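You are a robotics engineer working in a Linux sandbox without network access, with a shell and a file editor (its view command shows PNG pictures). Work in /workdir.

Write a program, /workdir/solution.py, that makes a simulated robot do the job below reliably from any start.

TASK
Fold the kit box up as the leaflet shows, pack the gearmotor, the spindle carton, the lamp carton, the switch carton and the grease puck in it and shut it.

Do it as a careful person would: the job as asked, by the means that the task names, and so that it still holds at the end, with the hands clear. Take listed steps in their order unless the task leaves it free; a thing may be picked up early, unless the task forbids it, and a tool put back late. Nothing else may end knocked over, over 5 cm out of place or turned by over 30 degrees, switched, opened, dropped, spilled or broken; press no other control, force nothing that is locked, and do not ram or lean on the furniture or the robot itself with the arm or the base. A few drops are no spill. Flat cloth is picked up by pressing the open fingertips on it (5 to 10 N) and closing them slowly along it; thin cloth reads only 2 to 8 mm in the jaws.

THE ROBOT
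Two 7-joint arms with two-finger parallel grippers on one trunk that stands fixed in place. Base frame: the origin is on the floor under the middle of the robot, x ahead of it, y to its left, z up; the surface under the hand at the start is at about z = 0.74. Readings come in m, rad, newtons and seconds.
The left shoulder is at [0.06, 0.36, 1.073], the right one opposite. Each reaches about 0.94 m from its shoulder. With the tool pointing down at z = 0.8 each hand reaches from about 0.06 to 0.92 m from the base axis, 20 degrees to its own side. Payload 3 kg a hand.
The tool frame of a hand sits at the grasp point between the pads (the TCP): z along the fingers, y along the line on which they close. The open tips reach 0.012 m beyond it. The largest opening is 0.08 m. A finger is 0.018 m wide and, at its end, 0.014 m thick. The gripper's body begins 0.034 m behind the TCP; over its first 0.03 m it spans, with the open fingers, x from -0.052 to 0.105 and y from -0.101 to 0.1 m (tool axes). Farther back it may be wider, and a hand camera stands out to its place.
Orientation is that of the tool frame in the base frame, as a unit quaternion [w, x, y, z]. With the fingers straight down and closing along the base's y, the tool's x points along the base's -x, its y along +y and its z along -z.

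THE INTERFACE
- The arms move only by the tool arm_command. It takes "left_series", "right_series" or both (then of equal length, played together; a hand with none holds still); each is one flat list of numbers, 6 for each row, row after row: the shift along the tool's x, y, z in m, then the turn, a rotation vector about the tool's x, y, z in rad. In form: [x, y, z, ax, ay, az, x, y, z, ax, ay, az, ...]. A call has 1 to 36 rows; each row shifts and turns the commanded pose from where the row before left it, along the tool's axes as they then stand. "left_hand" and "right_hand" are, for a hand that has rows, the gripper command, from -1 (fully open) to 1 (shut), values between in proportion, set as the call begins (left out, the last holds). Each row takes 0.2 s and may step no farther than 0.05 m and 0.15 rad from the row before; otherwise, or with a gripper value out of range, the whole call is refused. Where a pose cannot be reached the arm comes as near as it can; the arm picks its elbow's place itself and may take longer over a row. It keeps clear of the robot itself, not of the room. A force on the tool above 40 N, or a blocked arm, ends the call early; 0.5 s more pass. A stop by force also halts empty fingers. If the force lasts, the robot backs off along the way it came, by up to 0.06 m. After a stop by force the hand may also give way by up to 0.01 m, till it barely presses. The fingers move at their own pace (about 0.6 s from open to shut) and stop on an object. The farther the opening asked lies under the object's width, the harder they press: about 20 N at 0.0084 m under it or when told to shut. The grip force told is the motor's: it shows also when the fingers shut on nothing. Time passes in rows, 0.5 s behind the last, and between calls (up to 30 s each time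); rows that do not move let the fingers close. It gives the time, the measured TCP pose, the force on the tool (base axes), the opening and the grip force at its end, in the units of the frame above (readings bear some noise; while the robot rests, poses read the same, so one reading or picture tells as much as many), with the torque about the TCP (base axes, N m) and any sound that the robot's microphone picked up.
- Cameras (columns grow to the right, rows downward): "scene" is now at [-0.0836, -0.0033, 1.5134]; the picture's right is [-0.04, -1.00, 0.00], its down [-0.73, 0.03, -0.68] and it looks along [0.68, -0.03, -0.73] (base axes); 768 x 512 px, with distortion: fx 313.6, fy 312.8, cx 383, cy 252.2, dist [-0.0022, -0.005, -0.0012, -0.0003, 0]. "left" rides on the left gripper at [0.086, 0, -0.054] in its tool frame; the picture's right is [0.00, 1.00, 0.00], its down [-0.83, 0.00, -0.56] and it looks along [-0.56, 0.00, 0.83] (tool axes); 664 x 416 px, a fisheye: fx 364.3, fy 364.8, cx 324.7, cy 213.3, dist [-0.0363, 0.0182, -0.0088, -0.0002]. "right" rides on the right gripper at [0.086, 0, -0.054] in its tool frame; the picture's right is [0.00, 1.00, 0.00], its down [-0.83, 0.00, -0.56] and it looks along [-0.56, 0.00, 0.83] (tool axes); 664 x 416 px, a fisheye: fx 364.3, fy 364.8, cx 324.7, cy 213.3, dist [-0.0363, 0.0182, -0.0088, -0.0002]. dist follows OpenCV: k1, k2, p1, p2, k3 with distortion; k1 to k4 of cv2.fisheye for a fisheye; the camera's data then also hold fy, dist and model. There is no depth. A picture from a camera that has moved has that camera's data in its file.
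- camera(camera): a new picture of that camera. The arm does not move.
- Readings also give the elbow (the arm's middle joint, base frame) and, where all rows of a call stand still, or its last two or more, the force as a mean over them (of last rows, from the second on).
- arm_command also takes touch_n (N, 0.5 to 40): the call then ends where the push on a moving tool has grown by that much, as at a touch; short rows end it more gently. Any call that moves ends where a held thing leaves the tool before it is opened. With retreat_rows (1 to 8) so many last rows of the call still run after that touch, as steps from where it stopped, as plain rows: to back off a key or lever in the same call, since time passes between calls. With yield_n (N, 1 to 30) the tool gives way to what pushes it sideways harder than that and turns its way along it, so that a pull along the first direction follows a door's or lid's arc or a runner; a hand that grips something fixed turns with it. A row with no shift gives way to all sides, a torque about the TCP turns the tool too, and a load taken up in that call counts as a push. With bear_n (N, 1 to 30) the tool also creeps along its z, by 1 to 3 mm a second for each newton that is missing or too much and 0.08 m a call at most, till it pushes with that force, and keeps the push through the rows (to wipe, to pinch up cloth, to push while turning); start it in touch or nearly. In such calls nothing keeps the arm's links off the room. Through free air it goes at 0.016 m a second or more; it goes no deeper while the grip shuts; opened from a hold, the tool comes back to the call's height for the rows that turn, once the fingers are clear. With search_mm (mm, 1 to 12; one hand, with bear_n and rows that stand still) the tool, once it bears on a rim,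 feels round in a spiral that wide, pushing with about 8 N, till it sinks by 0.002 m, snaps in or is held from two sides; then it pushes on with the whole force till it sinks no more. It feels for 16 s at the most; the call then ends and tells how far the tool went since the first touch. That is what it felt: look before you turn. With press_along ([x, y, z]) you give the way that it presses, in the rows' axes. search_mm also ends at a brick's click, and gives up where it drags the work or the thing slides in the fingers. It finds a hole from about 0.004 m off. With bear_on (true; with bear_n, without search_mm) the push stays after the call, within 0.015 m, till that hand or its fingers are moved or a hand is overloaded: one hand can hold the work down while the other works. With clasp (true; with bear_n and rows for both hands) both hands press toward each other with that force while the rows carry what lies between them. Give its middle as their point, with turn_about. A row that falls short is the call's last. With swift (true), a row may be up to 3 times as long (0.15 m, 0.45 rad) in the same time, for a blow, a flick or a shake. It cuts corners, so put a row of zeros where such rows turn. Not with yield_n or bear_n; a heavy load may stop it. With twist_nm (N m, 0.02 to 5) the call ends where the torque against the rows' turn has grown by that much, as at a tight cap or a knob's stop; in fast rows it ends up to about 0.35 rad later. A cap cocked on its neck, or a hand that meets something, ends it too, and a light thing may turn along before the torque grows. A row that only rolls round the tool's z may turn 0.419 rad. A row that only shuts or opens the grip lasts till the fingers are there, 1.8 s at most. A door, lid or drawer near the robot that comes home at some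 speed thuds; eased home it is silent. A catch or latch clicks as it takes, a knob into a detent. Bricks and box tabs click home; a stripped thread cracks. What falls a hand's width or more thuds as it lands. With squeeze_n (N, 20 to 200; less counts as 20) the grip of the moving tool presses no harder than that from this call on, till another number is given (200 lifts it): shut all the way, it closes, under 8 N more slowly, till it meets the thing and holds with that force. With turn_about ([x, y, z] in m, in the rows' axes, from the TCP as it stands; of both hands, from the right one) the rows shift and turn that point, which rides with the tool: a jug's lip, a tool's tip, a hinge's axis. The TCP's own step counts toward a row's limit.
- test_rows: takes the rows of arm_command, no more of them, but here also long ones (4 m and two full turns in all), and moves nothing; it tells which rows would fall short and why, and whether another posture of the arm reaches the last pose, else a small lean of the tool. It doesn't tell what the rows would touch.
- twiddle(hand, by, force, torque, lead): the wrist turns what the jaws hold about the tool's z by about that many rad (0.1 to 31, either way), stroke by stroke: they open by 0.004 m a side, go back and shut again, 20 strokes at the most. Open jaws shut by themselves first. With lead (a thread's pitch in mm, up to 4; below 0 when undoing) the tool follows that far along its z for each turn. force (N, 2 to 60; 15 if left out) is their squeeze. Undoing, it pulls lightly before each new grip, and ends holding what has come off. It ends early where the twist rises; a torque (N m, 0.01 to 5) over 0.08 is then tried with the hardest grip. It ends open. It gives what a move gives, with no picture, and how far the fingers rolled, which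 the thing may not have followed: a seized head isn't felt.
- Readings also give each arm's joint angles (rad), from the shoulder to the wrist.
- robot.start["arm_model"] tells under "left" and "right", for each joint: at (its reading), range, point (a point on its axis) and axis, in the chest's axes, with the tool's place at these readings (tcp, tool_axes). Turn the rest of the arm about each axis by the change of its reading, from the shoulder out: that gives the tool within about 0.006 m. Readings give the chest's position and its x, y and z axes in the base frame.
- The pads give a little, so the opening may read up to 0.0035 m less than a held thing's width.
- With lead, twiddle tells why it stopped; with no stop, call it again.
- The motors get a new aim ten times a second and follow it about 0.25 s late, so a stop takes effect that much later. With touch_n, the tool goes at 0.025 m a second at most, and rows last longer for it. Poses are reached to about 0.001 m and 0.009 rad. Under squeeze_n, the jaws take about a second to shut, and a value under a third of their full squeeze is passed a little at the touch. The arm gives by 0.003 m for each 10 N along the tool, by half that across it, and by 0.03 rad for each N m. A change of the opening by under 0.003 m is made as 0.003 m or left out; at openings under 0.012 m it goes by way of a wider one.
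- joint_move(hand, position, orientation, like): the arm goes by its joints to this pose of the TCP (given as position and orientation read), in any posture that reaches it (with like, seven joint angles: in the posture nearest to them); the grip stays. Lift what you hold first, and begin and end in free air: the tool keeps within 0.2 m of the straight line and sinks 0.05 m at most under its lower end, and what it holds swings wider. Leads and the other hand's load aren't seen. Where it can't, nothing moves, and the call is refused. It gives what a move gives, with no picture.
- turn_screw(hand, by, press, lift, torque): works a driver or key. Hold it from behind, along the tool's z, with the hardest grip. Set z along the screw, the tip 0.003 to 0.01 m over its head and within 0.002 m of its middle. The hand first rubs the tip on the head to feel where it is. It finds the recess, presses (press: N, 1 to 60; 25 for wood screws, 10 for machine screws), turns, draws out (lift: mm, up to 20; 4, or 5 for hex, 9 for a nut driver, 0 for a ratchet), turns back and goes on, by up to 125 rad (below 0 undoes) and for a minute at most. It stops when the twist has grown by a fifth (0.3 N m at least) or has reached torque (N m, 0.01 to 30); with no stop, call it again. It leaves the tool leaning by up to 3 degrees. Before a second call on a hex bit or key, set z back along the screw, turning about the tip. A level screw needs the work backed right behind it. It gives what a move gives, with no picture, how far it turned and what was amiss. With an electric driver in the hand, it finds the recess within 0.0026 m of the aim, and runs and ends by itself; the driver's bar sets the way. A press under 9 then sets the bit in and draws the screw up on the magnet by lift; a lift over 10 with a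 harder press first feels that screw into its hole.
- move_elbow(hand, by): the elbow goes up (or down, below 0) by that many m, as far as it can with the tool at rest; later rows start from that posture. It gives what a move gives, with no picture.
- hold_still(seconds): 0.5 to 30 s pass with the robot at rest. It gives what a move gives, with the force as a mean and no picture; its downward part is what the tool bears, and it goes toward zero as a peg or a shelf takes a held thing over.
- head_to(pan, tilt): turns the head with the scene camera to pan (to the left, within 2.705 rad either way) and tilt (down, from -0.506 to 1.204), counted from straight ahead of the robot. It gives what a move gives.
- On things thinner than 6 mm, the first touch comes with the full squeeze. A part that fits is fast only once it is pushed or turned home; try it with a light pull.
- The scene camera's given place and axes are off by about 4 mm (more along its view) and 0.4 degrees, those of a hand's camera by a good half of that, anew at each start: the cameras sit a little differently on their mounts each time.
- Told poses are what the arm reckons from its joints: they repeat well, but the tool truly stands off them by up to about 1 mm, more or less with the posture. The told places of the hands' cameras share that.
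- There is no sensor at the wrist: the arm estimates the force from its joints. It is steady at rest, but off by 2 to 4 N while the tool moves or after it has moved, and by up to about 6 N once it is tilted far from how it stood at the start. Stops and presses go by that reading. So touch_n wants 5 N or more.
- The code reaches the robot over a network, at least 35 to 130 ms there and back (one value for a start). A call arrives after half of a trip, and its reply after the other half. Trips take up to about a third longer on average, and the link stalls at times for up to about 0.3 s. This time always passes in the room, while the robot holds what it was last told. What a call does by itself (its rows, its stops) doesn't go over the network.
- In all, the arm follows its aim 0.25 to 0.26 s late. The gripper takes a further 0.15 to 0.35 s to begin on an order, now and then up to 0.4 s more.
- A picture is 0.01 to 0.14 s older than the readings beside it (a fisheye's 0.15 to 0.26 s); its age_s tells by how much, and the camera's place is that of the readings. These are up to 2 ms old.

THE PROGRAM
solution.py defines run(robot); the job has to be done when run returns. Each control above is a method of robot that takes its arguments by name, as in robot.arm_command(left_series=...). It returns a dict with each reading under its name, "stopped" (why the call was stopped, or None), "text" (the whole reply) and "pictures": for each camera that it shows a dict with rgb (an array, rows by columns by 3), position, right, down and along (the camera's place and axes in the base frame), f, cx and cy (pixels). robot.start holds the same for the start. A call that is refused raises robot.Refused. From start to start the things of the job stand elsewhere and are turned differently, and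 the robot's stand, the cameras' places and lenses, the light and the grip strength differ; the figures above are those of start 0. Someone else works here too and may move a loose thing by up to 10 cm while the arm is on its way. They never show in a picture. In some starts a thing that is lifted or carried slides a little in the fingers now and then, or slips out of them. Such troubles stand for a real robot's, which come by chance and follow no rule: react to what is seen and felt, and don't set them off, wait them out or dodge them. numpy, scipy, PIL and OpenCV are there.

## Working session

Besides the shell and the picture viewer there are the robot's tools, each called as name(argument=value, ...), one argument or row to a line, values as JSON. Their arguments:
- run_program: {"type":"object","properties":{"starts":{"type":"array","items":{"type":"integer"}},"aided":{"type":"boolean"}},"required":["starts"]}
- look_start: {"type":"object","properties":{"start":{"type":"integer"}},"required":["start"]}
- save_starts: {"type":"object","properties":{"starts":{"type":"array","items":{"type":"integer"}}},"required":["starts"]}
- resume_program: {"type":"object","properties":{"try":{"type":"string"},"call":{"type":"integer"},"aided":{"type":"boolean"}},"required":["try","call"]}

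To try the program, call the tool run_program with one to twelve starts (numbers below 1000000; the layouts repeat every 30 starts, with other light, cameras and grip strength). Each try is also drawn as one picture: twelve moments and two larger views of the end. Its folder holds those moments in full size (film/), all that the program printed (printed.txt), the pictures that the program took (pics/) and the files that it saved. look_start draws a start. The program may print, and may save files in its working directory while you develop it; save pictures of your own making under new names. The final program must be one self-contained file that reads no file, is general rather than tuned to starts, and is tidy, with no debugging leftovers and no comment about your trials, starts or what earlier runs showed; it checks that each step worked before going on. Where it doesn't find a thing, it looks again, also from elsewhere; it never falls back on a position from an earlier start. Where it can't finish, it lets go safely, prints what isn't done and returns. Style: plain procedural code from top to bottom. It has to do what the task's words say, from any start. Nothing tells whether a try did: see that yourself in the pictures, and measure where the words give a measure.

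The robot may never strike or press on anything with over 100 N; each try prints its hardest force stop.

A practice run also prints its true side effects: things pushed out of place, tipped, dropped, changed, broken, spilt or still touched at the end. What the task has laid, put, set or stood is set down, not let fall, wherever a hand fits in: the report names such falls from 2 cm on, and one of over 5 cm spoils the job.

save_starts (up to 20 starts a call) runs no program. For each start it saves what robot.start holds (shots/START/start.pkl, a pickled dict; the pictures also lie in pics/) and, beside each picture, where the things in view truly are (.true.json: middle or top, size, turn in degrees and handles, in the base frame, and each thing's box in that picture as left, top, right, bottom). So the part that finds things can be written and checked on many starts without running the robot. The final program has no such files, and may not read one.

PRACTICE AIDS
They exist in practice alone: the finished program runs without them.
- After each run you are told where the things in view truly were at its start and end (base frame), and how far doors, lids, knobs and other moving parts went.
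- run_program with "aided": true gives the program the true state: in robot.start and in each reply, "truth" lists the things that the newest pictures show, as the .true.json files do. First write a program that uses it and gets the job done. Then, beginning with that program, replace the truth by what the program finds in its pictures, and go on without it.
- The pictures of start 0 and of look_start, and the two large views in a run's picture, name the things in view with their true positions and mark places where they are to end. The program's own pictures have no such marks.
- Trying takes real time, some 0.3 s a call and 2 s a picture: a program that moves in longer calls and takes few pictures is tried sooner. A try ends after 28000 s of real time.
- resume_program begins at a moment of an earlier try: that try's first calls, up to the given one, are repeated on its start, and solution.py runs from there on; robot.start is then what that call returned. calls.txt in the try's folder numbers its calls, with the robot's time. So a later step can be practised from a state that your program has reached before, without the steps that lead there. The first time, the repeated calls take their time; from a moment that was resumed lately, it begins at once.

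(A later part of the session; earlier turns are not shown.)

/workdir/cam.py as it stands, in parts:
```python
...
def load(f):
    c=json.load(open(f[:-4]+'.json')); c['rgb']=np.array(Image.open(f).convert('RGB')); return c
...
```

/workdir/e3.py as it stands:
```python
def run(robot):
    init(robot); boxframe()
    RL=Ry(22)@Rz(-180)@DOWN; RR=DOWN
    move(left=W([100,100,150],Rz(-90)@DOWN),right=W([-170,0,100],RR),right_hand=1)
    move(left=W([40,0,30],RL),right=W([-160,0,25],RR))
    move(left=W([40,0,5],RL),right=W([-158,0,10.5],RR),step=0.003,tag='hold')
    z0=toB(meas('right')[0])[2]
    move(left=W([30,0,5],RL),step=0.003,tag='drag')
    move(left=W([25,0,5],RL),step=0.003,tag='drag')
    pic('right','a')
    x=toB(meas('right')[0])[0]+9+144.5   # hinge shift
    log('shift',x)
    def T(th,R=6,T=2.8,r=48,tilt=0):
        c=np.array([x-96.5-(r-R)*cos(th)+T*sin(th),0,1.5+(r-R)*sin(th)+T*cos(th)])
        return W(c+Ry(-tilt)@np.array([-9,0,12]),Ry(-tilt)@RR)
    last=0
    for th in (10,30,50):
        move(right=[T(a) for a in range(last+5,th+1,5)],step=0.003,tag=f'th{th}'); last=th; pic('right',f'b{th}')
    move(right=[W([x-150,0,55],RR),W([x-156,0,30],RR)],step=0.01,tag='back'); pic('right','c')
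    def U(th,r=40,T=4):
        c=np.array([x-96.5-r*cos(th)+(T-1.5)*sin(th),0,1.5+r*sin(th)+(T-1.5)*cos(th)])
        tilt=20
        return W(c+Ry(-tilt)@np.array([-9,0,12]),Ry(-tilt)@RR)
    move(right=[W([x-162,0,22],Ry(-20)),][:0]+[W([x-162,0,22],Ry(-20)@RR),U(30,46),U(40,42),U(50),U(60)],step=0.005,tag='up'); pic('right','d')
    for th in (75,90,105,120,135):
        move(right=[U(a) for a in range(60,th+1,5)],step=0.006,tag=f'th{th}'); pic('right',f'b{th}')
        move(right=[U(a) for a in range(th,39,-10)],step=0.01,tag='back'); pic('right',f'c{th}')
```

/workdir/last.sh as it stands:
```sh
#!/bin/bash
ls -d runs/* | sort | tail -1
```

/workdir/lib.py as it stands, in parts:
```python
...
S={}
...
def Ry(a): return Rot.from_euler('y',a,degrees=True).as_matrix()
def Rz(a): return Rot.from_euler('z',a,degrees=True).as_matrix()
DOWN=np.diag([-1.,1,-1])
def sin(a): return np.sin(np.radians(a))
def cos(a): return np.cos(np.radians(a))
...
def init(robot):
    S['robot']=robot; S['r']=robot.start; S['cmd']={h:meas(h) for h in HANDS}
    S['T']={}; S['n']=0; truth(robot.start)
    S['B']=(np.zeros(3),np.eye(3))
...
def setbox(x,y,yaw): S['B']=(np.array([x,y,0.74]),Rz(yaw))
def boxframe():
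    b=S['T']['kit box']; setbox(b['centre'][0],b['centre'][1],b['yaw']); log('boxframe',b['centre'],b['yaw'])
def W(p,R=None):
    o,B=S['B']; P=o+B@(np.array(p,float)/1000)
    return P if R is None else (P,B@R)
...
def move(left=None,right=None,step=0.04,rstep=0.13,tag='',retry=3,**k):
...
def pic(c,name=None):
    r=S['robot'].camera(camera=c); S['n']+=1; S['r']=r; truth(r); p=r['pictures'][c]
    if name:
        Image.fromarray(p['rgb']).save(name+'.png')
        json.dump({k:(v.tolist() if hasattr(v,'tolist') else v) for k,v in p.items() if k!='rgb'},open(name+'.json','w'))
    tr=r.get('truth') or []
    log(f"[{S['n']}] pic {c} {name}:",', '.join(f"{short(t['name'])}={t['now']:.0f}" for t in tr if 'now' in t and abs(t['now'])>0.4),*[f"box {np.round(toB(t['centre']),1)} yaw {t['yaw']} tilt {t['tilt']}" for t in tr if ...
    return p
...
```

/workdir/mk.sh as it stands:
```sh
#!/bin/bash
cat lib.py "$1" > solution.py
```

run_program(
  starts=[4],
  aided=true,
)

```text
start 4: the program crashed; ended at 11 s after 6 calls; force stops 0; side effects: kit box is still touched; kit box left side is still touched; picture: runs/023_start4/film.png
truly, at the start (base frame, m): kit box middle [0.568, -0.111, 0.741], turned 3.0 degrees; gearmotor middle [0.458, 0.394, 0.756], turned -148.0 degrees; kit box inside top [0.568, -0.11, 0.743], turned 3.0 degrees; spindle carton middle [0.526, -0.386, 0.757], turned -97.0 degrees; lamp carton middle [0.575, -0.473, 0.756], turned -122.0 degrees; switch carton middle [0.801, -0.406, 0.751], turned 125.0 degrees; grease puck middle [0.662, 0.34, 0.755], turned 50.0 degrees; kit box left front ear middle [0.453, -0.244, 0.741], turned to -0.0 degrees (shut 90.0, open 0.0); kit box inner wall middle [0.576, -0.291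, 0.741], turned to 0.0 degrees (shut 90.0, open 0.0); kit box wall top middle [0.575, -0.264, 0.741], turned to 0.0 degrees (shut 90.0, open 0.0); kit box front wall middle [0.574, -0.237, 0.741], turned to -0.0 degrees (shut 90.0, open 0.0); kit box left back ear middle [0.441, 0.008, 0.741], turned to 0.0 degrees (shut 90.0, open 0.0); kit box left lid wing middle [0.445, 0.133, 0.741], turned to 0.0 degrees (shut 90.0, open 0.0); kit box left side middle [0.447, -0.117, 0.741], turned to 0.0 degrees (shut 90.0, open 0.0); kit box back wall middle [0.562, 0.014, 0.741], turned to -0.0 degrees (shut 90.0, open 0.0); kit box lid middle [0.556, 0.135, 0.741], turned to 0.0 degrees (shut 90.0, open 0.0)
truly, at the end (base frame, m): kit box middle [0.563, -0.112, 0.741], turned 3.0 degrees; gearmotor middle [0.458, 0.394, 0.756], turned -148.0 degrees; kit box inside top [0.563, -0.11, 0.743], turned 3.0 degrees; spindle carton middle [0.526, -0.386, 0.757], turned -97.0 degrees; lamp carton middle [0.575, -0.473, 0.756], turned -122.0 degrees; switch carton middle [0.801, -0.406, 0.751], turned 125.0 degrees; grease puck middle [0.662, 0.34, 0.755], turned 50.0 degrees; kit box left side middle [0.442, -0.117, 0.742], turned to 0.0 degrees (shut 90.0, open 0.0); kit box right side middle [0.683, -0.106, 0.742], turned to 0.2 degrees (shut 90.0, open 0.0); kit box left back ear middle [0.436, 0.008, 0.742], turned to 0.2 degrees (shut 90.0, open 0.0); kit box back wall middle [0.557, 0.014, 0.741], turned to 0.0 degrees (shut 90.0, open 0.0); kit box left front ear middle [0.448, -0.245, 0.742], turned to 0.0 degrees (shut 90.0, open 0.0); kit box front wall middle [0.568, -0.237, 0.742], turned to 0.0 degrees (shut 90.0, open 0.0); kit box right back ear middle [0.677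, 0.019, 0.742], turned to 0.2 degrees (shut 90.0, open 0.0); kit box right front ear middle [0.689, -0.233, 0.742], turned to 0.0 degrees (shut 90.0, open 0.0); kit box wall top middle [0.57, -0.265, 0.742], turned to 0.0 degrees (shut 90.0, open 0.0)
truly, parts that move: kit box left front ear turns from 90 (shut) to 0 (open) degrees: -0 at the start, -0 to -0 on the way, 0 at the end; kit box inner wall turns from 90 (shut) to 0 (open) degrees: 0 at the start, 0 to 0 on the way, 0 at the end; kit box wall top turns from 90 (shut) to 0 (open) degrees: 0 at the start, 0 to 0 on the way, 0 at the end; kit box front wall turns from 90 (shut) to 0 (open) degrees: -0 at the start, -0 to -0 on the way, 0 at the end; kit box left back ear turns from 90 (shut) to 0 (open) degrees: 0 at the start, 0 to 0.2 on the way, 0.2 at the end; kit box left lid wing turns from 90 (shut) to 0 (open) degrees: 0 at the start, 0 to 0 on the way, 0 at the end; kit box left side turns from 90 (shut) to 0 (open) degrees: 0 at the start, 0 to 0 on the way, 0 at the end; kit box back wall turns from 90 (shut) to 0 (open) degrees: -0 at the start, -0 to 0.1 on the way, 0 at the end
Traceback (most recent call last):
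  File "solution.py", line 114, in run
    x=toB(meas('right')[0])[0]+9+144.5   # hinge shift
          ~~~~^^^^^^^^^
  File "solution.py", line 17, in meas
    r=S['r']; q=r[h+'_orientation']
                ~^^^^^^^^^^^^^^^^^^
KeyError: 'right_orientation'
```

```bash
cd /workdir && cat $(./last.sh)/log.txt | cut -c1-300
```

```text
boxframe [0.568, -0.111, 0.741] 3.0
[1]  t=3.0 l: p=[ 99.6  99.4 149.6] e=[-0.4 -0.6 -0.4] a=0.4 F=[1 1 0] w=79.9 r: p=[-170.7   -0.3   99.7] e=[-0.7 -0.3 -0.3] a=0.4 F=[2 1 2] w=0.0 
[2]  t=6.3 l: p=[40.2  0.3 30.3] e=[0.2 0.3 0.3] a=0.2 F=[ 1  2 -1] w=79.9 r: p=[-159.3   -0.1   24.3] e=[ 0.7 -0.1 -0.7] a=0.4 F=[1 1 1] w=0.0 
[3] hold t=8.7 l: p=[40.2 -1.2 17.4] e=[ 0.2 -1.2 12.4] a=0.4 F=[-7  6 24] w=79.9 r: p=[-158.2    0.4   12. ] e=[-0.2  0.4  1.5] a=0.4 F=[-2  1  4] w=0.0 
[4] drag t=10.2 l: p=[36.9 -0.8 17.2] e=[ 6.9 -0.8 12.2] a=1.2 F=[ 8  0 18] w=79.9 
[5] drag t=11.2 l: p=[33.  -0.5 17.4] e=[ 8.  -0.5 12.4] a=1.1 F=[11  1 18] w=79.9 
[6] pic right a:  box [-5.  -0.7  1. ] yaw 3.0 tilt 0
```

```bash
cd /workdir && sed -i "s/S\['n'\]+=1; S\['r'\]=r; truth(r); p=r/S['n']+=1; truth(r); p=r/" lib.py && python3 - <<'E'
s=open('e3.py').read()
s=s.replace("move(left=W([25,0,5],RL),step=0.003,tag='drag')","move(left=W([22,0,5],RL),right=S['cmd']['right'],step=0.003,tag='drag')")
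open('e3.py','w').write(s)
E
./mk.sh e3.py
```

```text
(no output)
```

run_program(
  starts=[4],
  aided=true,
)

```text
start 4: the program ran to its end; ended at 59 s after 39 calls; force stops 3, the hardest at 40 N; side effects: kit box is still touched; picture: runs/024_start4/film.png
truly, at the start (base frame, m): kit box middle [0.568, -0.111, 0.741], turned 3.0 degrees; gearmotor middle [0.458, 0.394, 0.756], turned -148.0 degrees; kit box inside top [0.568, -0.11, 0.743], turned 3.0 degrees; spindle carton middle [0.526, -0.386, 0.757], turned -97.0 degrees; lamp carton middle [0.575, -0.473, 0.756], turned -122.0 degrees; switch carton middle [0.801, -0.406, 0.751], turned 125.0 degrees; grease puck middle [0.662, 0.34, 0.755], turned 50.0 degrees; kit box left front ear middle [0.453, -0.244, 0.741], turned to -0.0 degrees (shut 90.0, open 0.0); kit box inner wall middle [0.576, -0.291, 0.741], turned to 0.0 degrees (shut 90.0, open 0.0); kit box wall top middle [0.575, -0.264, 0.741], turned to 0.0 degrees (shut 90.0, open 0.0); kit box front wall middle [0.574, -0.237, 0.741], turned to -0.0 degrees (shut 90.0, open 0.0); kit box left back ear middle [0.441, 0.008, 0.741], turned to 0.0 degrees (shut 90.0, open 0.0); kit box left lid wing middle [0.445, 0.133, 0.741], turned to 0.0 degrees (shut 90.0, open 0.0); kit box left side middle [0.447, -0.117, 0.741], turned to 0.0 degrees (shut 90.0, open 0.0); kit box back wall middle [0.562, 0.014, 0.741], turned to -0.0 degrees (shut 90.0, open 0.0); kit box lid middle [0.556, 0.135, 0.741], turned to 0.0 degrees (shut 90.0, open 0.0)
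truly, at the end (base frame, m): kit box middle [0.561, -0.113, 0.741], turned 3.0 degrees; gearmotor middle [0.458, 0.394, 0.756], turned -148.0 degrees; kit box inside top [0.561, -0.111, 0.743], turned 3.0 degrees; spindle carton middle [0.526, -0.386, 0.757], turned -97.0 degrees; lamp carton middle [0.575, -0.473, 0.756], turned -122.0 degrees; switch carton middle [0.801, -0.406, 0.751], turned 125.0 degrees; grease puck middle [0.662, 0.34, 0.755], turned 50.0 degrees; kit box left side middle [0.458, -0.118, 0.765], turned to 74.8 degrees (shut 90.0, open 0.0); kit box right side middle [0.681, -0.107, 0.742], turned to 0.1 degrees (shut 90.0, open 0.0); kit box left back ear middle [0.452, 0.007, 0.764], turned to -0.9 degrees (shut 90.0, open 0.0); kit box back wall middle [0.555, 0.013, 0.742], turned to 0.1 degrees (shut 90.0, open 0.0); kit box left front ear middle [0.464, -0.245, 0.765], turned to -0.8 degrees (shut 90.0, open 0.0); kit box front wall middle [0.567, -0.239, 0.742], turned to 0.0 degrees (shut 90.0, open 0.0); kit box right back ear middle [0.675, 0.018, 0.742], turned to 0.1 degrees (shut 90.0, open 0.0); kit box right front ear middle [0.687, -0.235, 0.742], turned to 0.0 degrees (shut 90.0, open 0.0); kit box wall top middle [0.568, -0.266, 0.742], turned to -0.0 degrees (shut 90.0, open 0.0)
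truly, parts that move: kit box left front ear turns from 90 (shut) to 0 (open) degrees: -0 at the start, -10.5 to -0 on the way, -0.8 at the end; kit box inner wall turns from 90 (shut) to 0 (open) degrees: 0 at the start, 0 to 0 on the way, 0 at the end; kit box wall top turns from 90 (shut) to 0 (open) degrees: 0 at the start, 0 to 0 on the way, -0 at the end; kit box front wall turns from 90 (shut) to 0 (open) degrees: -0 at the start, -0 to -0 on the way, 0 at the end; kit box left back ear turns from 90 (shut) to 0 (open) degrees: 0 at the start, -10.4 to 0.2 on the way, -0.9 at the end; kit box left lid wing turns from 90 (shut) to 0 (open) degrees: 0 at the start, 0 to 0 on the way, 0 at the end; kit box left side turns from 90 (shut) to 0 (open) degrees: 0 at the start, 0 to 140.2 on the way, 74.8 at the end; kit box back wall turns from 90 (shut) to 0 (open) degrees: -0 at the start, -0 to 0.1 on the way, 0.1 at the end
```

```bash
cd /workdir && cat $(./last.sh)/log.txt | cut -c1-300
```

```text
boxframe [0.568, -0.111, 0.741] 3.0
[1]  t=3.0 l: p=[ 99.6  99.4 149.6] e=[-0.4 -0.6 -0.4] a=0.4 F=[1 1 0] w=79.9 r: p=[-170.7   -0.3   99.7] e=[-0.7 -0.3 -0.3] a=0.4 F=[2 1 2] w=0.0 
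[2]  t=6.3 l: p=[39.8 -0.4 30.2] e=[-0.2 -0.4  0.2] a=0.2 F=[ 1  2 -1] w=79.9 r: p=[-159.1    0.4   24.4] e=[ 0.9  0.4 -0.6] a=0.4 F=[1 1 2] w=0.0 
[3] hold t=8.8 l: p=[41.  -1.1 17.8] e=[ 1.  -1.1 12.8] a=0.2 F=[0 1 1] w=79.9 r: p=[-158.3   -0.5   12.3] e=[-0.3 -0.5  1.8] a=0.5 F=[ 1 -1  1] w=9.9 STOP stopped in row 9 (right hand): the force on the tool passed its limit at 40 N (the reading 
[4] hold t=10.4 l: p=[41.  -1.3 17.4] e=[ 1.  -1.3 12.4] a=0.1 F=[-8  8 26] w=79.9 r: p=[-157.6   -0.1   12.2] e=[ 0.4 -0.1  1.7] a=0.3 F=[ 2 -1  7] w=0.0 
[5] drag t=12.1 l: p=[39.  -0.6 17.7] e=[ 9.  -0.6 12.7] a=0.9 F=[0 2 1] w=79.9 STOP stopped in row 4 (left hand): the force on the tool passed its limit at 40 N (the readings 
[6] drag t=14.1 l: p=[37.7 -0.9 17.3] e=[ 7.7 -0.9 12.3] a=1.3 F=[ 8  3 20] w=79.9 r: p=[-157.6    0.    12.2] e=[0.4 0.  1.7] a=0.3 F=[0 0 8] w=0.0 
[7] drag t=15.1 l: p=[36.7 -0.6 17.7] e=[14.7 -0.6 12.7] a=1.3 F=[1 1 0] w=79.9 r: p=[-157.6   -0.1   12.3] e=[ 0.4 -0.1  1.8] a=0.2 F=[1 0 3] w=0.0 STOP stopped in row 2 (left hand): the force on the tool passed its limit at 40 N (the readings 
[8] drag t=17.3 l: p=[30.5 -0.4 17.4] e=[ 8.5 -0.4 12.4] a=1.4 F=[13  2 20] w=79.9 r: p=[-157.8    0.1   12.2] e=[0.2 0.1 1.7] a=0.2 F=[-1 -1  8] w=0.0 
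[9] pic right a:  box [-5.  -0.7  1. ] yaw 3.0 tilt 0
shift -4.313169518512922
[10] th10 t=19.5 r: p=[-157.4    0.    19.8] e=[-6.7  0.  -3.8] a=0.7 F=[-15   3  -1] w=0.0 
[11] pic right b10: LS=9 box [-5.  -0.7  1. ] yaw 3.0 tilt 0
[12] th30 t=22.1 r: p=[-152.6   -0.    35.3] e=[-7.8 -0.  -1.6] a=0.8 F=[-18   1   4] w=0.0 
[13] pic right b30: LS=26 box [-5.  -0.7  1. ] yaw 3.0 tilt 0
[14] th50 t=24.6 r: p=[-141.3    0.2   49.8] e=[-6.6  0.2  2.3] a=0.5 F=[-17  -3  15] w=0.0 
[15] pic right b50: LS=48 box [-5.  -0.7  1. ] yaw 3.0 tilt 0
[16] back t=26.9 r: p=[-160.3   -0.6   30.2] e=[ 0.1 -0.6  0.2] a=0.2 F=[0 2 1] w=0.0 
[17] pic right c: LS=20 box [-7.1 -1.6  1. ] yaw 3.0 tilt 0
[18] up t=30.6 r: p=[-135.6    0.1   53.2] e=[-4.4  0.1  7.6] a=0.4 F=[-14  -5  22] w=0.0 
[19] pic right d: LS=64 box [-7.1 -1.6  1. ] yaw 3.0 tilt 0
[20] th75 t=32.3 r: p=[-123.3    0.3   57. ] e=[-1.9  0.3  8. ] a=0.4 F=[-8 -5 24] w=0.0 
[21] pic right b75: LS=80 box [-7.1 -1.6  1. ] yaw 3.0 tilt 0
[22] back t=34.1 r: p=[-145.     0.5   47.2] e=[-5.1  0.5  7.4] a=0.2 F=[-17  -3  21] w=0.0 
[23] pic right c75: LS=50 box [-7.1 -1.6  1. ] yaw 3.0 tilt 0
[24] th90 t=36.7 r: p=[-109.4    0.1   58.2] e=[1.4 0.1 8.5] a=0.6 F=[-1 -4 24] w=0.0 
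[25] pic right b90: LS=96 box [-7.1 -1.6  1. ] yaw 3.0 tilt 0
[26] back t=38.8 r: p=[-148.3    0.7   44.3] e=[-5.9  0.7  7. ] a=0.2 F=[-19  -2  24] w=0.0 
[27] pic right c90: LS=45 box [-7.1 -1.6  1. ] yaw 3.0 tilt 0
[28] th105 t=42.2 r: p=[-97.6   0.3  55.6] e=[3.  0.3 7.9] a=0.8 F=[ 4 -3 22] w=0.0 
[29] pic right b105: LS=111 box [-7.1 -1.6  1. ] yaw 3.0 tilt 0
[30] back t=44.5 r: p=[-144.3    0.9   47.4] e=[-4.4  0.9  7.6] a=0.5 F=[-20  -3  28] w=0.0 
[31] pic right c105: LS=51 box [-7.1 -1.6  1. ] yaw 3.0 tilt 0
[32] th120 t=48.4 r: p=[-90.7   0.8  44.6] e=[0.5 0.8 1.5] a=0.4 F=[-2  3  6] w=0.0 
[33] pic right b120: LS=128 box [-7.1 -1.6  1. ] yaw 3.0 tilt 0
[34] back t=51.1 r: p=[-140.9    0.1   36.9] e=[ 1.5  0.1 -0.4] a=0.2 F=[2 1 1] w=0.0 
[35] pic right c120: LS=66 box [-7.1 -1.6  1. ] yaw 3.0 tilt 0
[36] th135 t=55.7 r: p=[-85.    0.   37.8] e=[-1.7  0.   1.6] a=0.3 F=[-8 -1  5] w=0.0 
[37] pic right b135: LS=140, LBE=-10, LFE=-10 box [-7.1 -1.6  1. ] yaw 3.0 tilt 0
[38] back t=58.7 r: p=[-139.1   -0.2   38.7] e=[ 0.8 -0.2 -1.1] a=0.2 F=[3 1 3] w=0.0 
[39] pic right c135: LS=75, LBE=-1, LFE=-1 box [-7.1 -1.6  1. ] yaw 3.0 tilt 0
```

```bash
cd /workdir
cat > e3.py <<'E'
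def run(robot):
    init(robot); setbox(0.568,-0.111,3)
    RL=Ry(22)@Rz(-180)@DOWN; RR=DOWN
    S['cmd']['left']=W([22,0,5],RL)
    x=-7
    def U(th,r=38,T=1.5):
        c=np.array([x-96.5-r*cos(th)+(T-1.5)*sin(th),0,1.5+r*sin(th)+(T-1.5)*cos(th)])
        tilt=20
        return W(c+Ry(-tilt)@np.array([-9,0,12]),Ry(-tilt)@RR)
    for th,hold in ((135,0),(135,0),(135,5),(135,25),(145,0),(155,0),(165,0),(172,0)):
        move(right=[U(a) for a in range(60,th,10)]+[U(th)],step=0.01,tag=f'th{th}')
        if hold: robot.hold_still(seconds=hold)
        pic('right',f'b{th}')
        move(right=[U(a) for a in range(th,49,-10)],step=0.01,tag='back'); pic('right',f'c{th}')
    robot.hold_still(seconds=20); pic('right')
E
./mk.sh e3.py
```

```text
(no output)
```

resume_program(
  try="024_start4",
  call=38,
  aided=true,
)

```text
start 4: the program ran to its end; ended at 160 s after 36 calls; force stops 3, the hardest at 40 N; side effects: kit box is still touched; picture: runs/025_start4/film.png
truly, at the start (base frame, m): kit box middle [0.568, -0.111, 0.741], turned 3.0 degrees; gearmotor middle [0.458, 0.394, 0.756], turned -148.0 degrees; kit box inside top [0.568, -0.11, 0.743], turned 3.0 degrees; spindle carton middle [0.526, -0.386, 0.757], turned -97.0 degrees; lamp carton middle [0.575, -0.473, 0.756], turned -122.0 degrees; switch carton middle [0.801, -0.406, 0.751], turned 125.0 degrees; grease puck middle [0.662, 0.34, 0.755], turned 50.0 degrees; kit box left front ear middle [0.453, -0.244, 0.741], turned to -0.0 degrees (shut 90.0, open 0.0); kit box inner wall middle [0.576, -0.291, 0.741], turned to 0.0 degrees (shut 90.0, open 0.0); kit box wall top middle [0.575, -0.264, 0.741], turned to 0.0 degrees (shut 90.0, open 0.0); kit box front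 wall middle [0.574, -0.237, 0.741], turned to -0.0 degrees (shut 90.0, open 0.0); kit box left back ear middle [0.441, 0.008, 0.741], turned to 0.0 degrees (shut 90.0, open 0.0); kit box left lid wing middle [0.445, 0.133, 0.741], turned to 0.0 degrees (shut 90.0, open 0.0); kit box left side middle [0.447, -0.117, 0.741], turned to 0.0 degrees (shut 90.0, open 0.0); kit box back wall middle [0.562, 0.014, 0.741], turned to -0.0 degrees (shut 90.0, open 0.0); kit box lid middle [0.556, 0.135, 0.741], turned to 0.0 degrees (shut 90.0, open 0.0)
truly, at the end (base frame, m): kit box middle [0.56, -0.113, 0.741], turned 3.0 degrees; gearmotor middle [0.458, 0.394, 0.756], turned -148.0 degrees; kit box inside top [0.56, -0.112, 0.743], turned 3.0 degrees; spindle carton middle [0.526, -0.386, 0.757], turned -97.0 degrees; lamp carton middle [0.575, -0.473, 0.756], turned -122.0 degrees; switch carton middle [0.801, -0.406, 0.751], turned 125.0 degrees; grease puck middle [0.662, 0.34, 0.755], turned 50.0 degrees; kit box left side middle [0.464, -0.118, 0.766], turned to 91.7 degrees (shut 90.0, open 0.0); kit box right side middle [0.681, -0.108, 0.742], turned to 0.1 degrees (shut 90.0, open 0.0); kit box left back ear middle [0.442, 0.001, 0.766], turned to -38.1 degrees (shut 90.0, open 0.0); kit box left front ear middle [0.452, -0.24, 0.766], turned to -38.0 degrees (shut 90.0, open 0.0); kit box back wall middle [0.554, 0.012, 0.742], turned to 0.1 degrees (shut 90.0, open 0.0); kit box front wall middle [0.566, -0.239, 0.742], turned to 0.0 degrees (shut 90.0, open 0.0); kit box right back ear middle [0.675, 0.017, 0.742], turned to 0.1 degrees (shut 90.0, open 0.0); kit box right front ear middle [0.686, -0.235, 0.742], turned to 0.0 degrees (shut 90.0, open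 0.0); kit box wall top middle [0.567, -0.266, 0.742], turned to -0.0 degrees (shut 90.0, open 0.0)
truly, parts that move: kit box left front ear turns from 90 (shut) to 0 (open) degrees: -0 at the start, -76.6 to -0 on the way, -38 at the end; kit box inner wall turns from 90 (shut) to 0 (open) degrees: 0 at the start, 0 to 0 on the way, 0 at the end; kit box wall top turns from 90 (shut) to 0 (open) degrees: 0 at the start, 0 to 0 on the way, -0 at the end; kit box front wall turns from 90 (shut) to 0 (open) degrees: -0 at the start, -0 to -0 on the way, 0 at the end; kit box left back ear turns from 90 (shut) to 0 (open) degrees: 0 at the start, -76.6 to 0.2 on the way, -38.1 at the end; kit box left lid wing turns from 90 (shut) to 0 (open) degrees: 0 at the start, 0 to 0 on the way, 0 at the end; kit box left side turns from 90 (shut) to 0 (open) degrees: 0 at the start, 0 to 160.5 on the way, 91.7 at the end; kit box back wall turns from 90 (shut) to 0 (open) degrees: -0 at the start, -0 to 0.1 on the way, 0.1 at the end
```

```bash
cd /workdir && cat $(./last.sh)/log.txt | cut -c1-200
```

```text
[1] th135 t=61.2 r: p=[-90.    0.5  38. ] e=[-0.8  0.5  1.4] a=0.2 F=[-3  0  3] w=0.0 
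[2] pic right b135: LS=135, LBE=-2, LFE=-2 box [-7.1 -1.6  1. ] yaw 3.0 tilt 0
[3] back t=64.0 r: p=[-137.1    0.2   42. ] e=[0.8 0.2 1.2] a=0.2 F=[3 0 3] w=0.0 
[4] pic right c135: LS=76, LBE=-1, LFE=-1 box [-7.1 -1.6  1. ] yaw 3.0 tilt 0
[5] th135 t=66.8 r: p=[-90.    0.2  37.8] e=[-0.8  0.2  1.2] a=0.2 F=[-3  0  3] w=0.0 
[6] pic right b135: LS=135, LBE=-2, LFE=-2 box [-7.1 -1.6  1. ] yaw 3.0 tilt 0
[7] back t=69.6 r: p=[-137.2   -0.    41.6] e=[ 0.7 -0.   0.8] a=0.2 F=[ 2 -1  2] w=0.0 
[8] pic right c135: LS=77, LBE=-1, LFE=-1 box [-7.1 -1.6  1. ] yaw 3.0 tilt 0
[9] th135 t=72.3 r: p=[-90.3   0.2  37.7] e=[-1.1  0.2  1.1] a=0.4 F=[-3  1  3] w=0.0 
[10] pic right b135: LS=135, LBE=-1, LFE=-1 box [-7.1 -1.6  1. ] yaw 3.0 tilt 0
[11] back t=80.7 r: p=[-137.8    0.5   42. ] e=[0.1 0.5 1.2] a=0.4 F=[2 0 1] w=0.0 
[12] pic right c135: LS=78, LBE=-1, LFE=-1 box [-7.1 -1.6  1. ] yaw 3.0 tilt 0
[13] th135 t=83.5 r: p=[-89.6   0.3  38. ] e=[-0.4  0.3  1.4] a=0.3 F=[-4  1  4] w=0.0 
[14] pic right b135: LS=135, LBE=-2, LFE=-2 box [-8.1 -1.6  1. ] yaw 3.0 tilt 0
[15] back t=111.9 r: p=[-137.4    0.1   41.3] e=[0.5 0.1 0.5] a=0.4 F=[2 0 1] w=0.0 
[16] pic right c135: LS=78, LBE=-1, LFE=-1 box [-8.1 -1.6  1. ] yaw 3.0 tilt 0
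[17] th145 t=114.9 r: p=[-87.2   0.6  35.3] e=[-2.3  0.6  3.8] a=0.4 F=[-8  1 12] w=0.0 
[18] pic right b145: LS=142, LBE=-13, LFE=-13 box [-8.1 -1.6  1. ] yaw 3.0 tilt 0
[19] back t=118.0 r: p=[-137.7    0.    41.3] e=[0.2 0.  0.5] a=0.4 F=[ 1  1 -1] w=0.0 
[20] pic right c145: LS=81, LBE=-2, LFE=-2 box [-8.1 -1.6  1. ] yaw 3.0 tilt 0
[21] th155 t=121.1 r: p=[-85.2   0.2  32.5] e=[-3.6  0.2  6.7] a=0.5 F=[-10  -2  17] w=0.0 
[22] pic right b155: LS=147, LBE=-26, LFE=-26 box [-8.1 -1.6  1. ] yaw 3.0 tilt 0
[23] back t=124.3 r: p=[-137.6    0.6   42. ] e=[0.3 0.6 1.2] a=0.4 F=[2 1 0] w=0.0 
[24] pic right c155: LS=84, LBE=-13, LFE=-13 box [-8.1 -1.6  1. ] yaw 3.0 tilt 0
[25] th165 t=127.8 r: p=[-82.8   0.   28.2] e=[-3.5  0.   8.7] a=0.6 F=[-10  -3  21] w=0.0 
[26] pic right b165: LS=156, LBE=-56, LFE=-56 box [-8.1 -1.6  1. ] yaw 3.0 tilt 0
[27] back t=131.2 r: p=[-137.5   -0.3   41.6] e=[ 0.4 -0.3  0.8] a=0.4 F=[1 2 2] w=0.0 
[28] pic right c165: LS=88, LBE=-34, LFE=-34 box [-8.1 -1.6  1. ] yaw 3.0 tilt 0
[29] th172 t=134.8 r: p=[-80.8   0.   24.1] e=[-2.4  0.   9.1] a=0.4 F=[-10  -3  24] w=0.0 
[30] pic right b172: LS=160, LBE=-77, LFE=-77 box [-8.1 -1.6  1. ] yaw 3.0 tilt 0
[31] back t=138.4 r: p=[-139.    -0.3   40.9] e=[ 0.4 -0.3  1.3] a=0.4 F=[1 3 0] w=0.0 
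[32] pic right c172: LS=92, LBE=-38, LFE=-38 box [-8.1 -1.6  1. ] yaw 3.0 tilt 0
[33] pic right None: LS=92, LBE=-38, LFE=-38 box [-8.1 -1.6  1. ] yaw 3.0 tilt 0
```

```bash
cd /workdir
cat > steps.py <<'E'
def side_R(s,tilt):
    """x-face toward the middle, camera outward, top leaning outward; s=-1 near, +1 far"""
    return Ry(s*tilt)@Rz(-180 if s>0 else 0)@DOWN
def corner(s,out,y,z,tilt):
    R=side_R(s,tilt)
    return W(np.array([s*out,y,z])-R@np.array([-9,0,12]),R)
HAND={-1:'right',1:'left'}
def lift_edge(s,hinge,L,y,xh=30,to=60):
    p,h=HAND[s],HAND[-s]
    Rh=side_R(-s,12); zh=3+12*cos(12)+9*sin(12)
    def hold(d,z): return W([-s*(xh-d),y,z],Rh)
    move(**{p:corner(s,hinge+L+5,y,60,0),h:hold(0,70)},**{p+'_hand':1,h+'_hand':-1})
    move(**{p:corner(s,hinge+L+5,y,8,0),h:hold(0,zh+6)})
    move(**{p:corner(s,hinge+L+4,y,0.8,0),h:hold(0,zh-11)},step=0.003,tag='hold')
    dz=-1.5 if s>0 else 0.3
    move(**{p:[corner(s,hinge+L,y,0.8,0),corner(s,hinge+L-6,y,0.8+dz,0)],h:[hold(0,zh-11),hold(6,zh-11)]},step=0.003,tag='catch')
    def T(th):
        R=6; T=np.interp(th,[0,10],[0,2.8])
        return corner(s,hinge+(L-R)*cos(th)-T*sin(th),y,0.8+dz*cos(th)+(L-R)*sin(th)+T*cos(th),0)
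    move(**{p:[T(a) for a in range(5,to+1,5)]},step=0.005,tag='lift')
    pic(p)
    move(**{p:[T(a) for a in range(to-10,19,-10)]+[corner(s,hinge+L+8,y,25,0),corner(s,hinge+L+8,y,60,0)]},step=0.01,tag='back')
    move(**{h:[hold(0,zh+5),hold(0,70)]},step=0.01); pic(p); pic(h)
def overfold(hinge,L,y,to,tilt=15,th0=25):
    def U(s,th):
        if th<90-tilt: o,z=hinge+L*cos(th)+1.5*sin(th)-10*sin(tilt),1.5+L*sin(th)-1.5*cos(th)-10*cos(tilt)
        else: o,z=hinge+(L-10)*cos(th)+1.5*sin(th),1.5+(L-10)*sin(th)-1.5*cos(th)
        T=np.interp(th,[th0,60],[0,2.5]); R=np.interp(th,[th0,45,110,140],[-6,3,3,1])
        return corner(s,o-T*sin(th)-R*cos(th),y,z+T*cos(th)-R*sin(th),tilt)
    move(**{HAND[s]:corner(s,hinge+L+6,y,60,tilt) for s in (-1,1)},left_hand=1,right_hand=1)
    move(**{HAND[s]:corner(s,hinge+L+6,y,9,tilt) for s in (-1,1)},step=0.02)
    last=th0
    for th in (60,90,120,to):
        move(**{HAND[s]:[U(s,a) for a in list(range(last,th,5))+[th]] for s in (-1,1)},step=0.006,tag=f'over{th}'); last=th
        pic('left'); pic('right')
    S['robot'].hold_still(seconds=5); S['n']+=1
    move(**{HAND[s]:[U(s,a) for a in range(to,59,-10)]+[corner(s,hinge+L,y,60,tilt)] for s in (-1,1)},step=0.01,tag='back')
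    pic('left'); pic('right')
E
cat > mk.sh <<'E'
#!/bin/sh
cat lib.py steps.py $1 > solution.py
E
cat > e3.py <<'E'
def run(robot):
    init(robot); boxframe()
    move(left=W([100,120,150],Rz(-90)@DOWN),right=W([-170,0,100],DOWN))
    lift_edge(1,96.5,48,30); boxframe()
    lift_edge(-1,96.5,48,30); boxframe()
    overfold(96.5,48,30,141)
    pic('scene','s')
E
./mk.sh e3.py
```

```text
(no output)
```

run_program(
  starts=[4],
  aided=true,
)

```text
start 4: the program ran to its end; ended at 57 s after 41 calls; force stops 1, the hardest at 40 N; side effects: none; picture: runs/026_start4/film.png
truly, at the start (base frame, m): kit box middle [0.568, -0.111, 0.741], turned 3.0 degrees; gearmotor middle [0.458, 0.394, 0.756], turned -148.0 degrees; kit box inside top [0.568, -0.11, 0.743], turned 3.0 degrees; spindle carton middle [0.526, -0.386, 0.757], turned -97.0 degrees; lamp carton middle [0.575, -0.473, 0.756], turned -122.0 degrees; switch carton middle [0.801, -0.406, 0.751], turned 125.0 degrees; grease puck middle [0.662, 0.34, 0.755], turned 50.0 degrees; kit box left front ear middle [0.453, -0.244, 0.741], turned to -0.0 degrees (shut 90.0, open 0.0); kit box inner wall middle [0.576, -0.291, 0.741], turned to 0.0 degrees (shut 90.0, open 0.0); kit box wall top middle [0.575, -0.264, 0.741], turned to 0.0 degrees (shut 90.0, open 0.0); kit box front wall middle [0.574, -0.237, 0.741], turned to -0.0 degrees (shut 90.0, open 0.0); kit box left back ear middle [0.441, 0.008, 0.741], turned to 0.0 degrees (shut 90.0, open 0.0); kit box left lid wing middle [0.445, 0.133, 0.741], turned to 0.0 degrees (shut 90.0, open 0.0); kit box left side middle [0.447, -0.117, 0.741], turned to 0.0 degrees (shut 90.0, open 0.0); kit box back wall middle [0.562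, 0.014, 0.741], turned to -0.0 degrees (shut 90.0, open 0.0); kit box lid middle [0.556, 0.135, 0.741], turned to 0.0 degrees (shut 90.0, open 0.0)
truly, at the end (base frame, m): kit box middle [0.568, -0.111, 0.741], turned 3.0 degrees; gearmotor middle [0.458, 0.394, 0.756], turned -148.0 degrees; spindle carton middle [0.526, -0.386, 0.757], turned -97.0 degrees; lamp carton middle [0.575, -0.473, 0.756], turned -122.0 degrees; switch carton middle [0.801, -0.406, 0.751], turned 125.0 degrees; grease puck middle [0.662, 0.34, 0.755], turned 50.0 degrees; kit box left side middle [0.449, -0.117, 0.75], turned to 19.4 degrees (shut 90.0, open 0.0); kit box right side middle [0.688, -0.104, 0.746], turned to 9.6 degrees (shut 90.0, open 0.0); kit box left back ear middle [0.443, 0.008, 0.75], turned to 0.1 degrees (shut 90.0, open 0.0); kit box right back ear middle [0.681, 0.021, 0.746], turned to 0.0 degrees (shut 90.0, open 0.0); kit box back wall middle [0.561, 0.015, 0.741], turned to -0.0 degrees (shut 90.0, open 0.0); kit box left front ear middle [0.456, -0.244, 0.749], turned to -0.0 degrees (shut 90.0, open 0.0); kit box right front ear middle [0.695, -0.231, 0.746], turned to -0.0 degrees (shut 90.0, open 0.0); kit box front wall middle [0.575, -0.236, 0.742], turned to 0.0 degrees (shut 90.0, open 0.0); kit box right lid wing middle [0.665, 0.145, 0.741], turned to 0.0 degrees (shut 90.0, open 0.0); kit box left lid wing middle [0.444, 0.133, 0.742], turned to 0.0 degrees (shut 90.0, open 0.0)
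truly, parts that move: kit box left front ear turns from 90 (shut) to 0 (open) degrees: -0 at the start, -0 to -0 on the way, -0 at the end; kit box inner wall turns from 90 (shut) to 0 (open) degrees: 0 at the start, 0 to 0 on the way, 0 at the end; kit box wall top turns from 90 (shut) to 0 (open) degrees: 0 at the start, 0 to 0 on the way, -0 at the end; kit box front wall turns from 90 (shut) to 0 (open) degrees: -0 at the start, -0 to -0 on the way, 0 at the end; kit box left back ear turns from 90 (shut) to 0 (open) degrees: 0 at the start, 0 to 0.1 on the way, 0.1 at the end; kit box left lid wing turns from 90 (shut) to 0 (open) degrees: 0 at the start, 0 to 0 on the way, 0 at the end; kit box left side turns from 90 (shut) to 0 (open) degrees: 0 at the start, 0 to 56.5 on the way, 19.4 at the end; kit box back wall turns from 90 (shut) to 0 (open) degrees: -0 at the start, -0 to 0.1 on the way, -0 at the end
```

```bash
cd /workdir && cat $(./last.sh)/log.txt | cut -c1-260
```

```text
boxframe [0.568, -0.111, 0.741] 3.0
[1]  t=3.0 l: p=[ 99.8 119.4 150.4] e=[-0.2 -0.6  0.4] a=0.1 F=[1 0 0] w=79.9 r: p=[-169.9    0.6  100.1] e=[0.1 0.6 0.1] a=0.4 F=[1 1 2] w=79.9 
[2]  t=6.3 l: p=[158.2  29.9  71.6] e=[-0.3 -0.1 -0.4] a=0.3 F=[ 1  2 -1] w=0.0 r: p=[-30.2  29.7  70.1] e=[-0.2 -0.3  0.1] a=0.4 F=[1 1 2] w=79.9 
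[3]  t=7.5 l: p=[157.9  30.1  19.6] e=[-0.6  0.1 -0.4] a=0.2 F=[0 0 0] w=0.0 r: p=[-29.7  30.3  22.1] e=[ 0.3  0.3 -0.5] a=0.3 F=[2 1 2] w=79.9 
[4] hold t=9.3 l: p=[157.   30.   12.9] e=[-0.5  0.   0.1] a=0.2 F=[-1  2  0] w=0.0 r: p=[-29.4  29.7  16.3] e=[ 0.6 -0.3 10.7] a=0.3 F=[-7 -5 27] w=79.9 
[5] catch t=11.7 l: p=[153.   31.7  14.6] e=[5.5 1.7 3.3] a=1.0 F=[15 -2 -1] w=0.0 r: p=[-27.3  31.1  16.1] e=[-3.3  1.1 10.5] a=0.8 F=[-17  -5  31] w=79.9 
[6] lift t=15.0 l: p=[141.8  31.1  40.5] e=[17.7  1.1 -9.3] a=0.7 F=[ 0  0 -1] w=0.0 STOP stopped in row 11 (right hand): the force on the tool passed its limit at 40 N (the readin 
[7] lift t=17.3 l: p=[123.7  30.6  50.4] e=[-0.4  0.6  0.6] a=0.1 F=[0 0 0] w=0.0 r: p=[-25.4  31.9  16.3] e=[-1.4  1.9 10.7] a=0.4 F=[-7  1 27] w=79.9 
[8] pic left None: RS=10 box [3.1 1.8 1. ] yaw 3.0 tilt 0
[9] back t=20.1 l: p=[161.3  30.4  72.3] e=[-0.2  0.4  0.3] a=0.1 F=[ 0  1 -1] w=0.0 
[10]  t=22.1 r: p=[-31.1  29.4  69.3] e=[-1.1 -0.6 -0.7] a=0.4 F=[0 1 2] w=79.9 
[11] pic left None: RS=10 box [2.  0.9 1. ] yaw 3.0 tilt 0
[12] pic right None: RS=10 box [2.  0.9 1. ] yaw 3.0 tilt 0
boxframe [0.57, -0.11, 0.741] 3.0
[13]  t=23.8 l: p=[29.9 31.4 69.4] e=[-0.1  1.4 -0.6] a=0.3 F=[ 1  0 -1] w=79.9 r: p=[-158.7   29.2   71. ] e=[-0.2 -0.8 -1. ] a=0.4 F=[2 1 0] w=0.0 
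[14]  t=24.9 l: p=[29.7 30.3 22.4] e=[-0.3  0.3 -0.2] a=0.2 F=[0 0 0] w=79.9 r: p=[-158.9   29.7   19.3] e=[-0.4 -0.3 -0.7] a=0.3 F=[-1  1  2] w=0.0 
[15] hold t=26.8 l: p=[31.1 30.2 16.7] e=[ 1.1  0.2 11.1] a=0.3 F=[-6  6 23] w=79.9 r: p=[-157.5   30.1   12.3] e=[-0.   0.1 -0.5] a=0.4 F=[1 3 2] w=0.0 
[16] catch t=28.4 l: p=[31.  30.1 16.6] e=[ 7.   0.1 11. ] a=1.1 F=[12 -2 18] w=79.9 r: p=[-152.3   29.3   11.9] e=[-4.8 -0.7 -1.2] a=0.3 F=[-13   0   6] w=0.0 
[17] lift t=31.9 r: p=[-129.5   29.3   53.8] e=[-5.5 -0.7  3.1] a=0.4 F=[-15  -3  15] w=0.0 
[18] pic right None: LS=56, RS=10 box [ 0.9 -1.1  1. ] yaw 3.0 tilt 0
[19] back t=34.6 r: p=[-162.1   29.6   70.8] e=[-0.6 -0.4 -1.2] a=0.4 F=[0 1 1] w=0.0 
[20]  t=36.7 l: p=[29.3 30.3 69.4] e=[-0.7  0.3 -0.6] a=0.1 F=[0 0 0] w=79.9 
[21] pic right None: LS=19, RS=10 box [-2.  -0.9  1. ] yaw 3.0 tilt 0
[22] pic left None: LS=19, RS=10 box [-2.  -0.9  1. ] yaw 3.0 tilt 0
boxframe [0.568, -0.111, 0.741] 3.0
[23]  t=38.8 l: p=[121.2  30.6  69.5] e=[-41.1   0.6   0.2] a=1.1 F=[-1  0  0] w=0.0 r: p=[-161.8   30.3   68.3] e=[ 0.5  0.3 -1. ] a=3.4 F=[2 2 1] w=0.0 left hand out of reach, approached as far as the arm can: row 3 (row 3: the arm is stretched; short by 0.0
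SHORT left
[24]  t=39.7 l: p=[121.5  30.9  68.8] e=[-40.8   0.9  50.5] a=1.0 F=[0 0 0] w=0.0 r: p=[-162.7   30.1   55.6] e=[-0.5  0.1 37.3] a=3.4 F=[-1  0  2] w=0.0 left hand out of reach, approached as far as the arm can: row 1 (row 1: the arm is stretched; short by 0.0
SHORT left
SHORT right
[25] over60 t=40.6 l: p=[122.  31.  68.] e=[-5.4  1.  27.4] a=1.1 F=[ 0  1 -1] w=0.0 r: p=[-161.8   29.7   52.9] e=[-34.4  -0.3  12.3] a=3.4 F=[1 0 3] w=0.0 left hand out of reach, approached as far as the arm can: row 1 (row 1: the arm is stretched; short by 
SHORT left
SHORT right
[26] pic left None: LS=19, RS=10 box [0. 0. 1.] yaw 3.0 tilt 0
[27] pic right None: LS=19, RS=10 box [0. 0. 1.] yaw 3.0 tilt 0
[28] over90 t=42.5 l: p=[121.9  33.1  59.8] e=[14.6  3.1 14. ] a=0.9 F=[0 1 0] w=0.0 r: p=[-147.5   29.5   47.6] e=[-40.2  -0.5   1.8] a=2.0 F=[2 3 1] w=0.0 left hand out of reach, approached as far as the arm can: row 3 (row 3: the arm is stretched; short by 
SHORT left
SHORT right
[29] pic left None: LS=19, RS=10 box [0. 0. 1.] yaw 3.0 tilt 0
[30] pic right None: LS=19, RS=10 box [0. 0. 1.] yaw 3.0 tilt 0
[31] over120 t=46.0 l: p=[89.5 31.2 41.3] e=[-0.1  1.2  0.2] a=0.5 F=[1 1 1] w=0.0 r: p=[-88.8  30.5  40.8] e=[ 0.8  0.5 -0.3] a=0.4 F=[3 2 2] w=0.0 
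[32] pic left None: LS=19, RS=10 box [0. 0. 1.] yaw 3.0 tilt 0
[33] pic right None: LS=19, RS=10 box [0. 0. 1.] yaw 3.0 tilt 0
[34] over141 t=48.1 l: p=[79.3 30.1 33.9] e=[0.4 0.1 0.6] a=0.5 F=[1 0 0] w=0.0 r: p=[-78.6  30.5  33.8] e=[0.3 0.5 0.5] a=0.4 F=[2 0 2] w=0.0 
[35] pic left None: LS=19, RS=10 box [0. 0. 1.] yaw 3.0 tilt 0
[36] pic right None: LS=19, RS=10 box [0. 0. 1.] yaw 3.0 tilt 0
[38] back t=56.7 l: p=[117.7  33.   44. ] e=[-38.6   3.  -25.3] a=0.3 F=[0 1 0] w=0.0 r: p=[-126.2   30.4   40.9] e=[ 30.1   0.4 -28.4] a=0.4 F=[2 0 0] w=0.0 left hand out of reach, approached as far as the arm can: row 9 (row 9: the arm is stretched; short by
SHORT left
SHORT right
[39] pic left None: LS=19, RS=10 box [0. 0. 1.] yaw 3.0 tilt 0
[40] pic right None: LS=19, RS=10 box [0. 0. 1.] yaw 3.0 tilt 0
[41] pic scene s: LS=19, RS=10 box [0. 0. 1.] yaw 3.0 tilt 0
```

```bash
cd /workdir
python3 -c "
import pickle,numpy as np
d=pickle.load(open('shots/4/start.pkl','rb'))
m=d['arm_model']
import pprint
pprint.pprint(m['right'],width=200,compact=True)
print(d['text'][:1500])"
```

```text
{'at': [0.00227, -0.3536, 0.05812, 2.59443, 0.02426, 0.89867, 0.04259],
 'axis': [[0.0, 0.0, 1.0], [-0.0022, 1.0, 0.0], [-0.3463, -0.0008, 0.9381], [-0.0568, 0.9982, -0.0201], [0.783, 0.032, -0.6213], [-0.0418, 0.9991, -0.0012], [0.0018, -0.0011, -1.0]],
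 'point': [[0.06, -0.36, 0.0], [0.06, -0.36, 0.0], [-0.0494, -0.3602, 0.2964], [0.0278, -0.3553, 0.325], [0.3796, -0.3388, 0.151], [0.3796, -0.3388, 0.151], [0.4677, -0.3352, 0.0442]],
 'range': [[-2.86234, 2.86234], [-1.72788, 1.72788], [-2.86234, 2.86234], [0.10472, 3.03687], [-2.86234, 2.86234], [-0.57596, 3.12414], [-3.64774, 2.07694]],
 'slides': [False, False, False, False, False, False, False],
 'tcp': [0.4679, -0.3353, -0.0558],
 'tool_axes': [[-1.0, 0.0007, -0.0018], [0.0008, 1.0, -0.0011], [0.0018, -0.0011, -1.0]]}
time: 0.0
left_position: [0.4069, 0.0546, 1.0571]
left_orientation: [0.0, 0.0, 1.0, 0.0]
left_ft_force: [0.0, 0.0, 0.0]
left_wrist_torque: [0.0, 0.0, 0.0]
left_width: 0.0799
left_gripper_force: 0.0
left_joint angles: [0.55, -0.241, 0.166, 2.374, 0.047, 1.007, 0.686]
left_elbow: [0.056, 0.347, 1.399]
right_position: [0.4679, -0.3352, 1.0174]
right_orientation: [0.001, 0.0, 1.0, -0.001]
right_ft_force: [0.0, 0.0, 0.0]
right_wrist_torque: [0.0, 0.0, 0.0]
right_width: 0.0799
right_gripper_force: 0.1
right_joint angles: [0.002, -0.354, 0.058, 2.594, 0.024, 0.899, 0.042]
right_elbow: [0.0281, -0.355, 1.3979]
chest position: [0.0001, -0.0001, 1.0729]
chest axes: [[1.0, 0.0004, 0.0], [-0.0004, 1.0, 0.0], [0.0, 0.0, 1.0]]
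head pan, tilt: [-0.031, 0.831]
```

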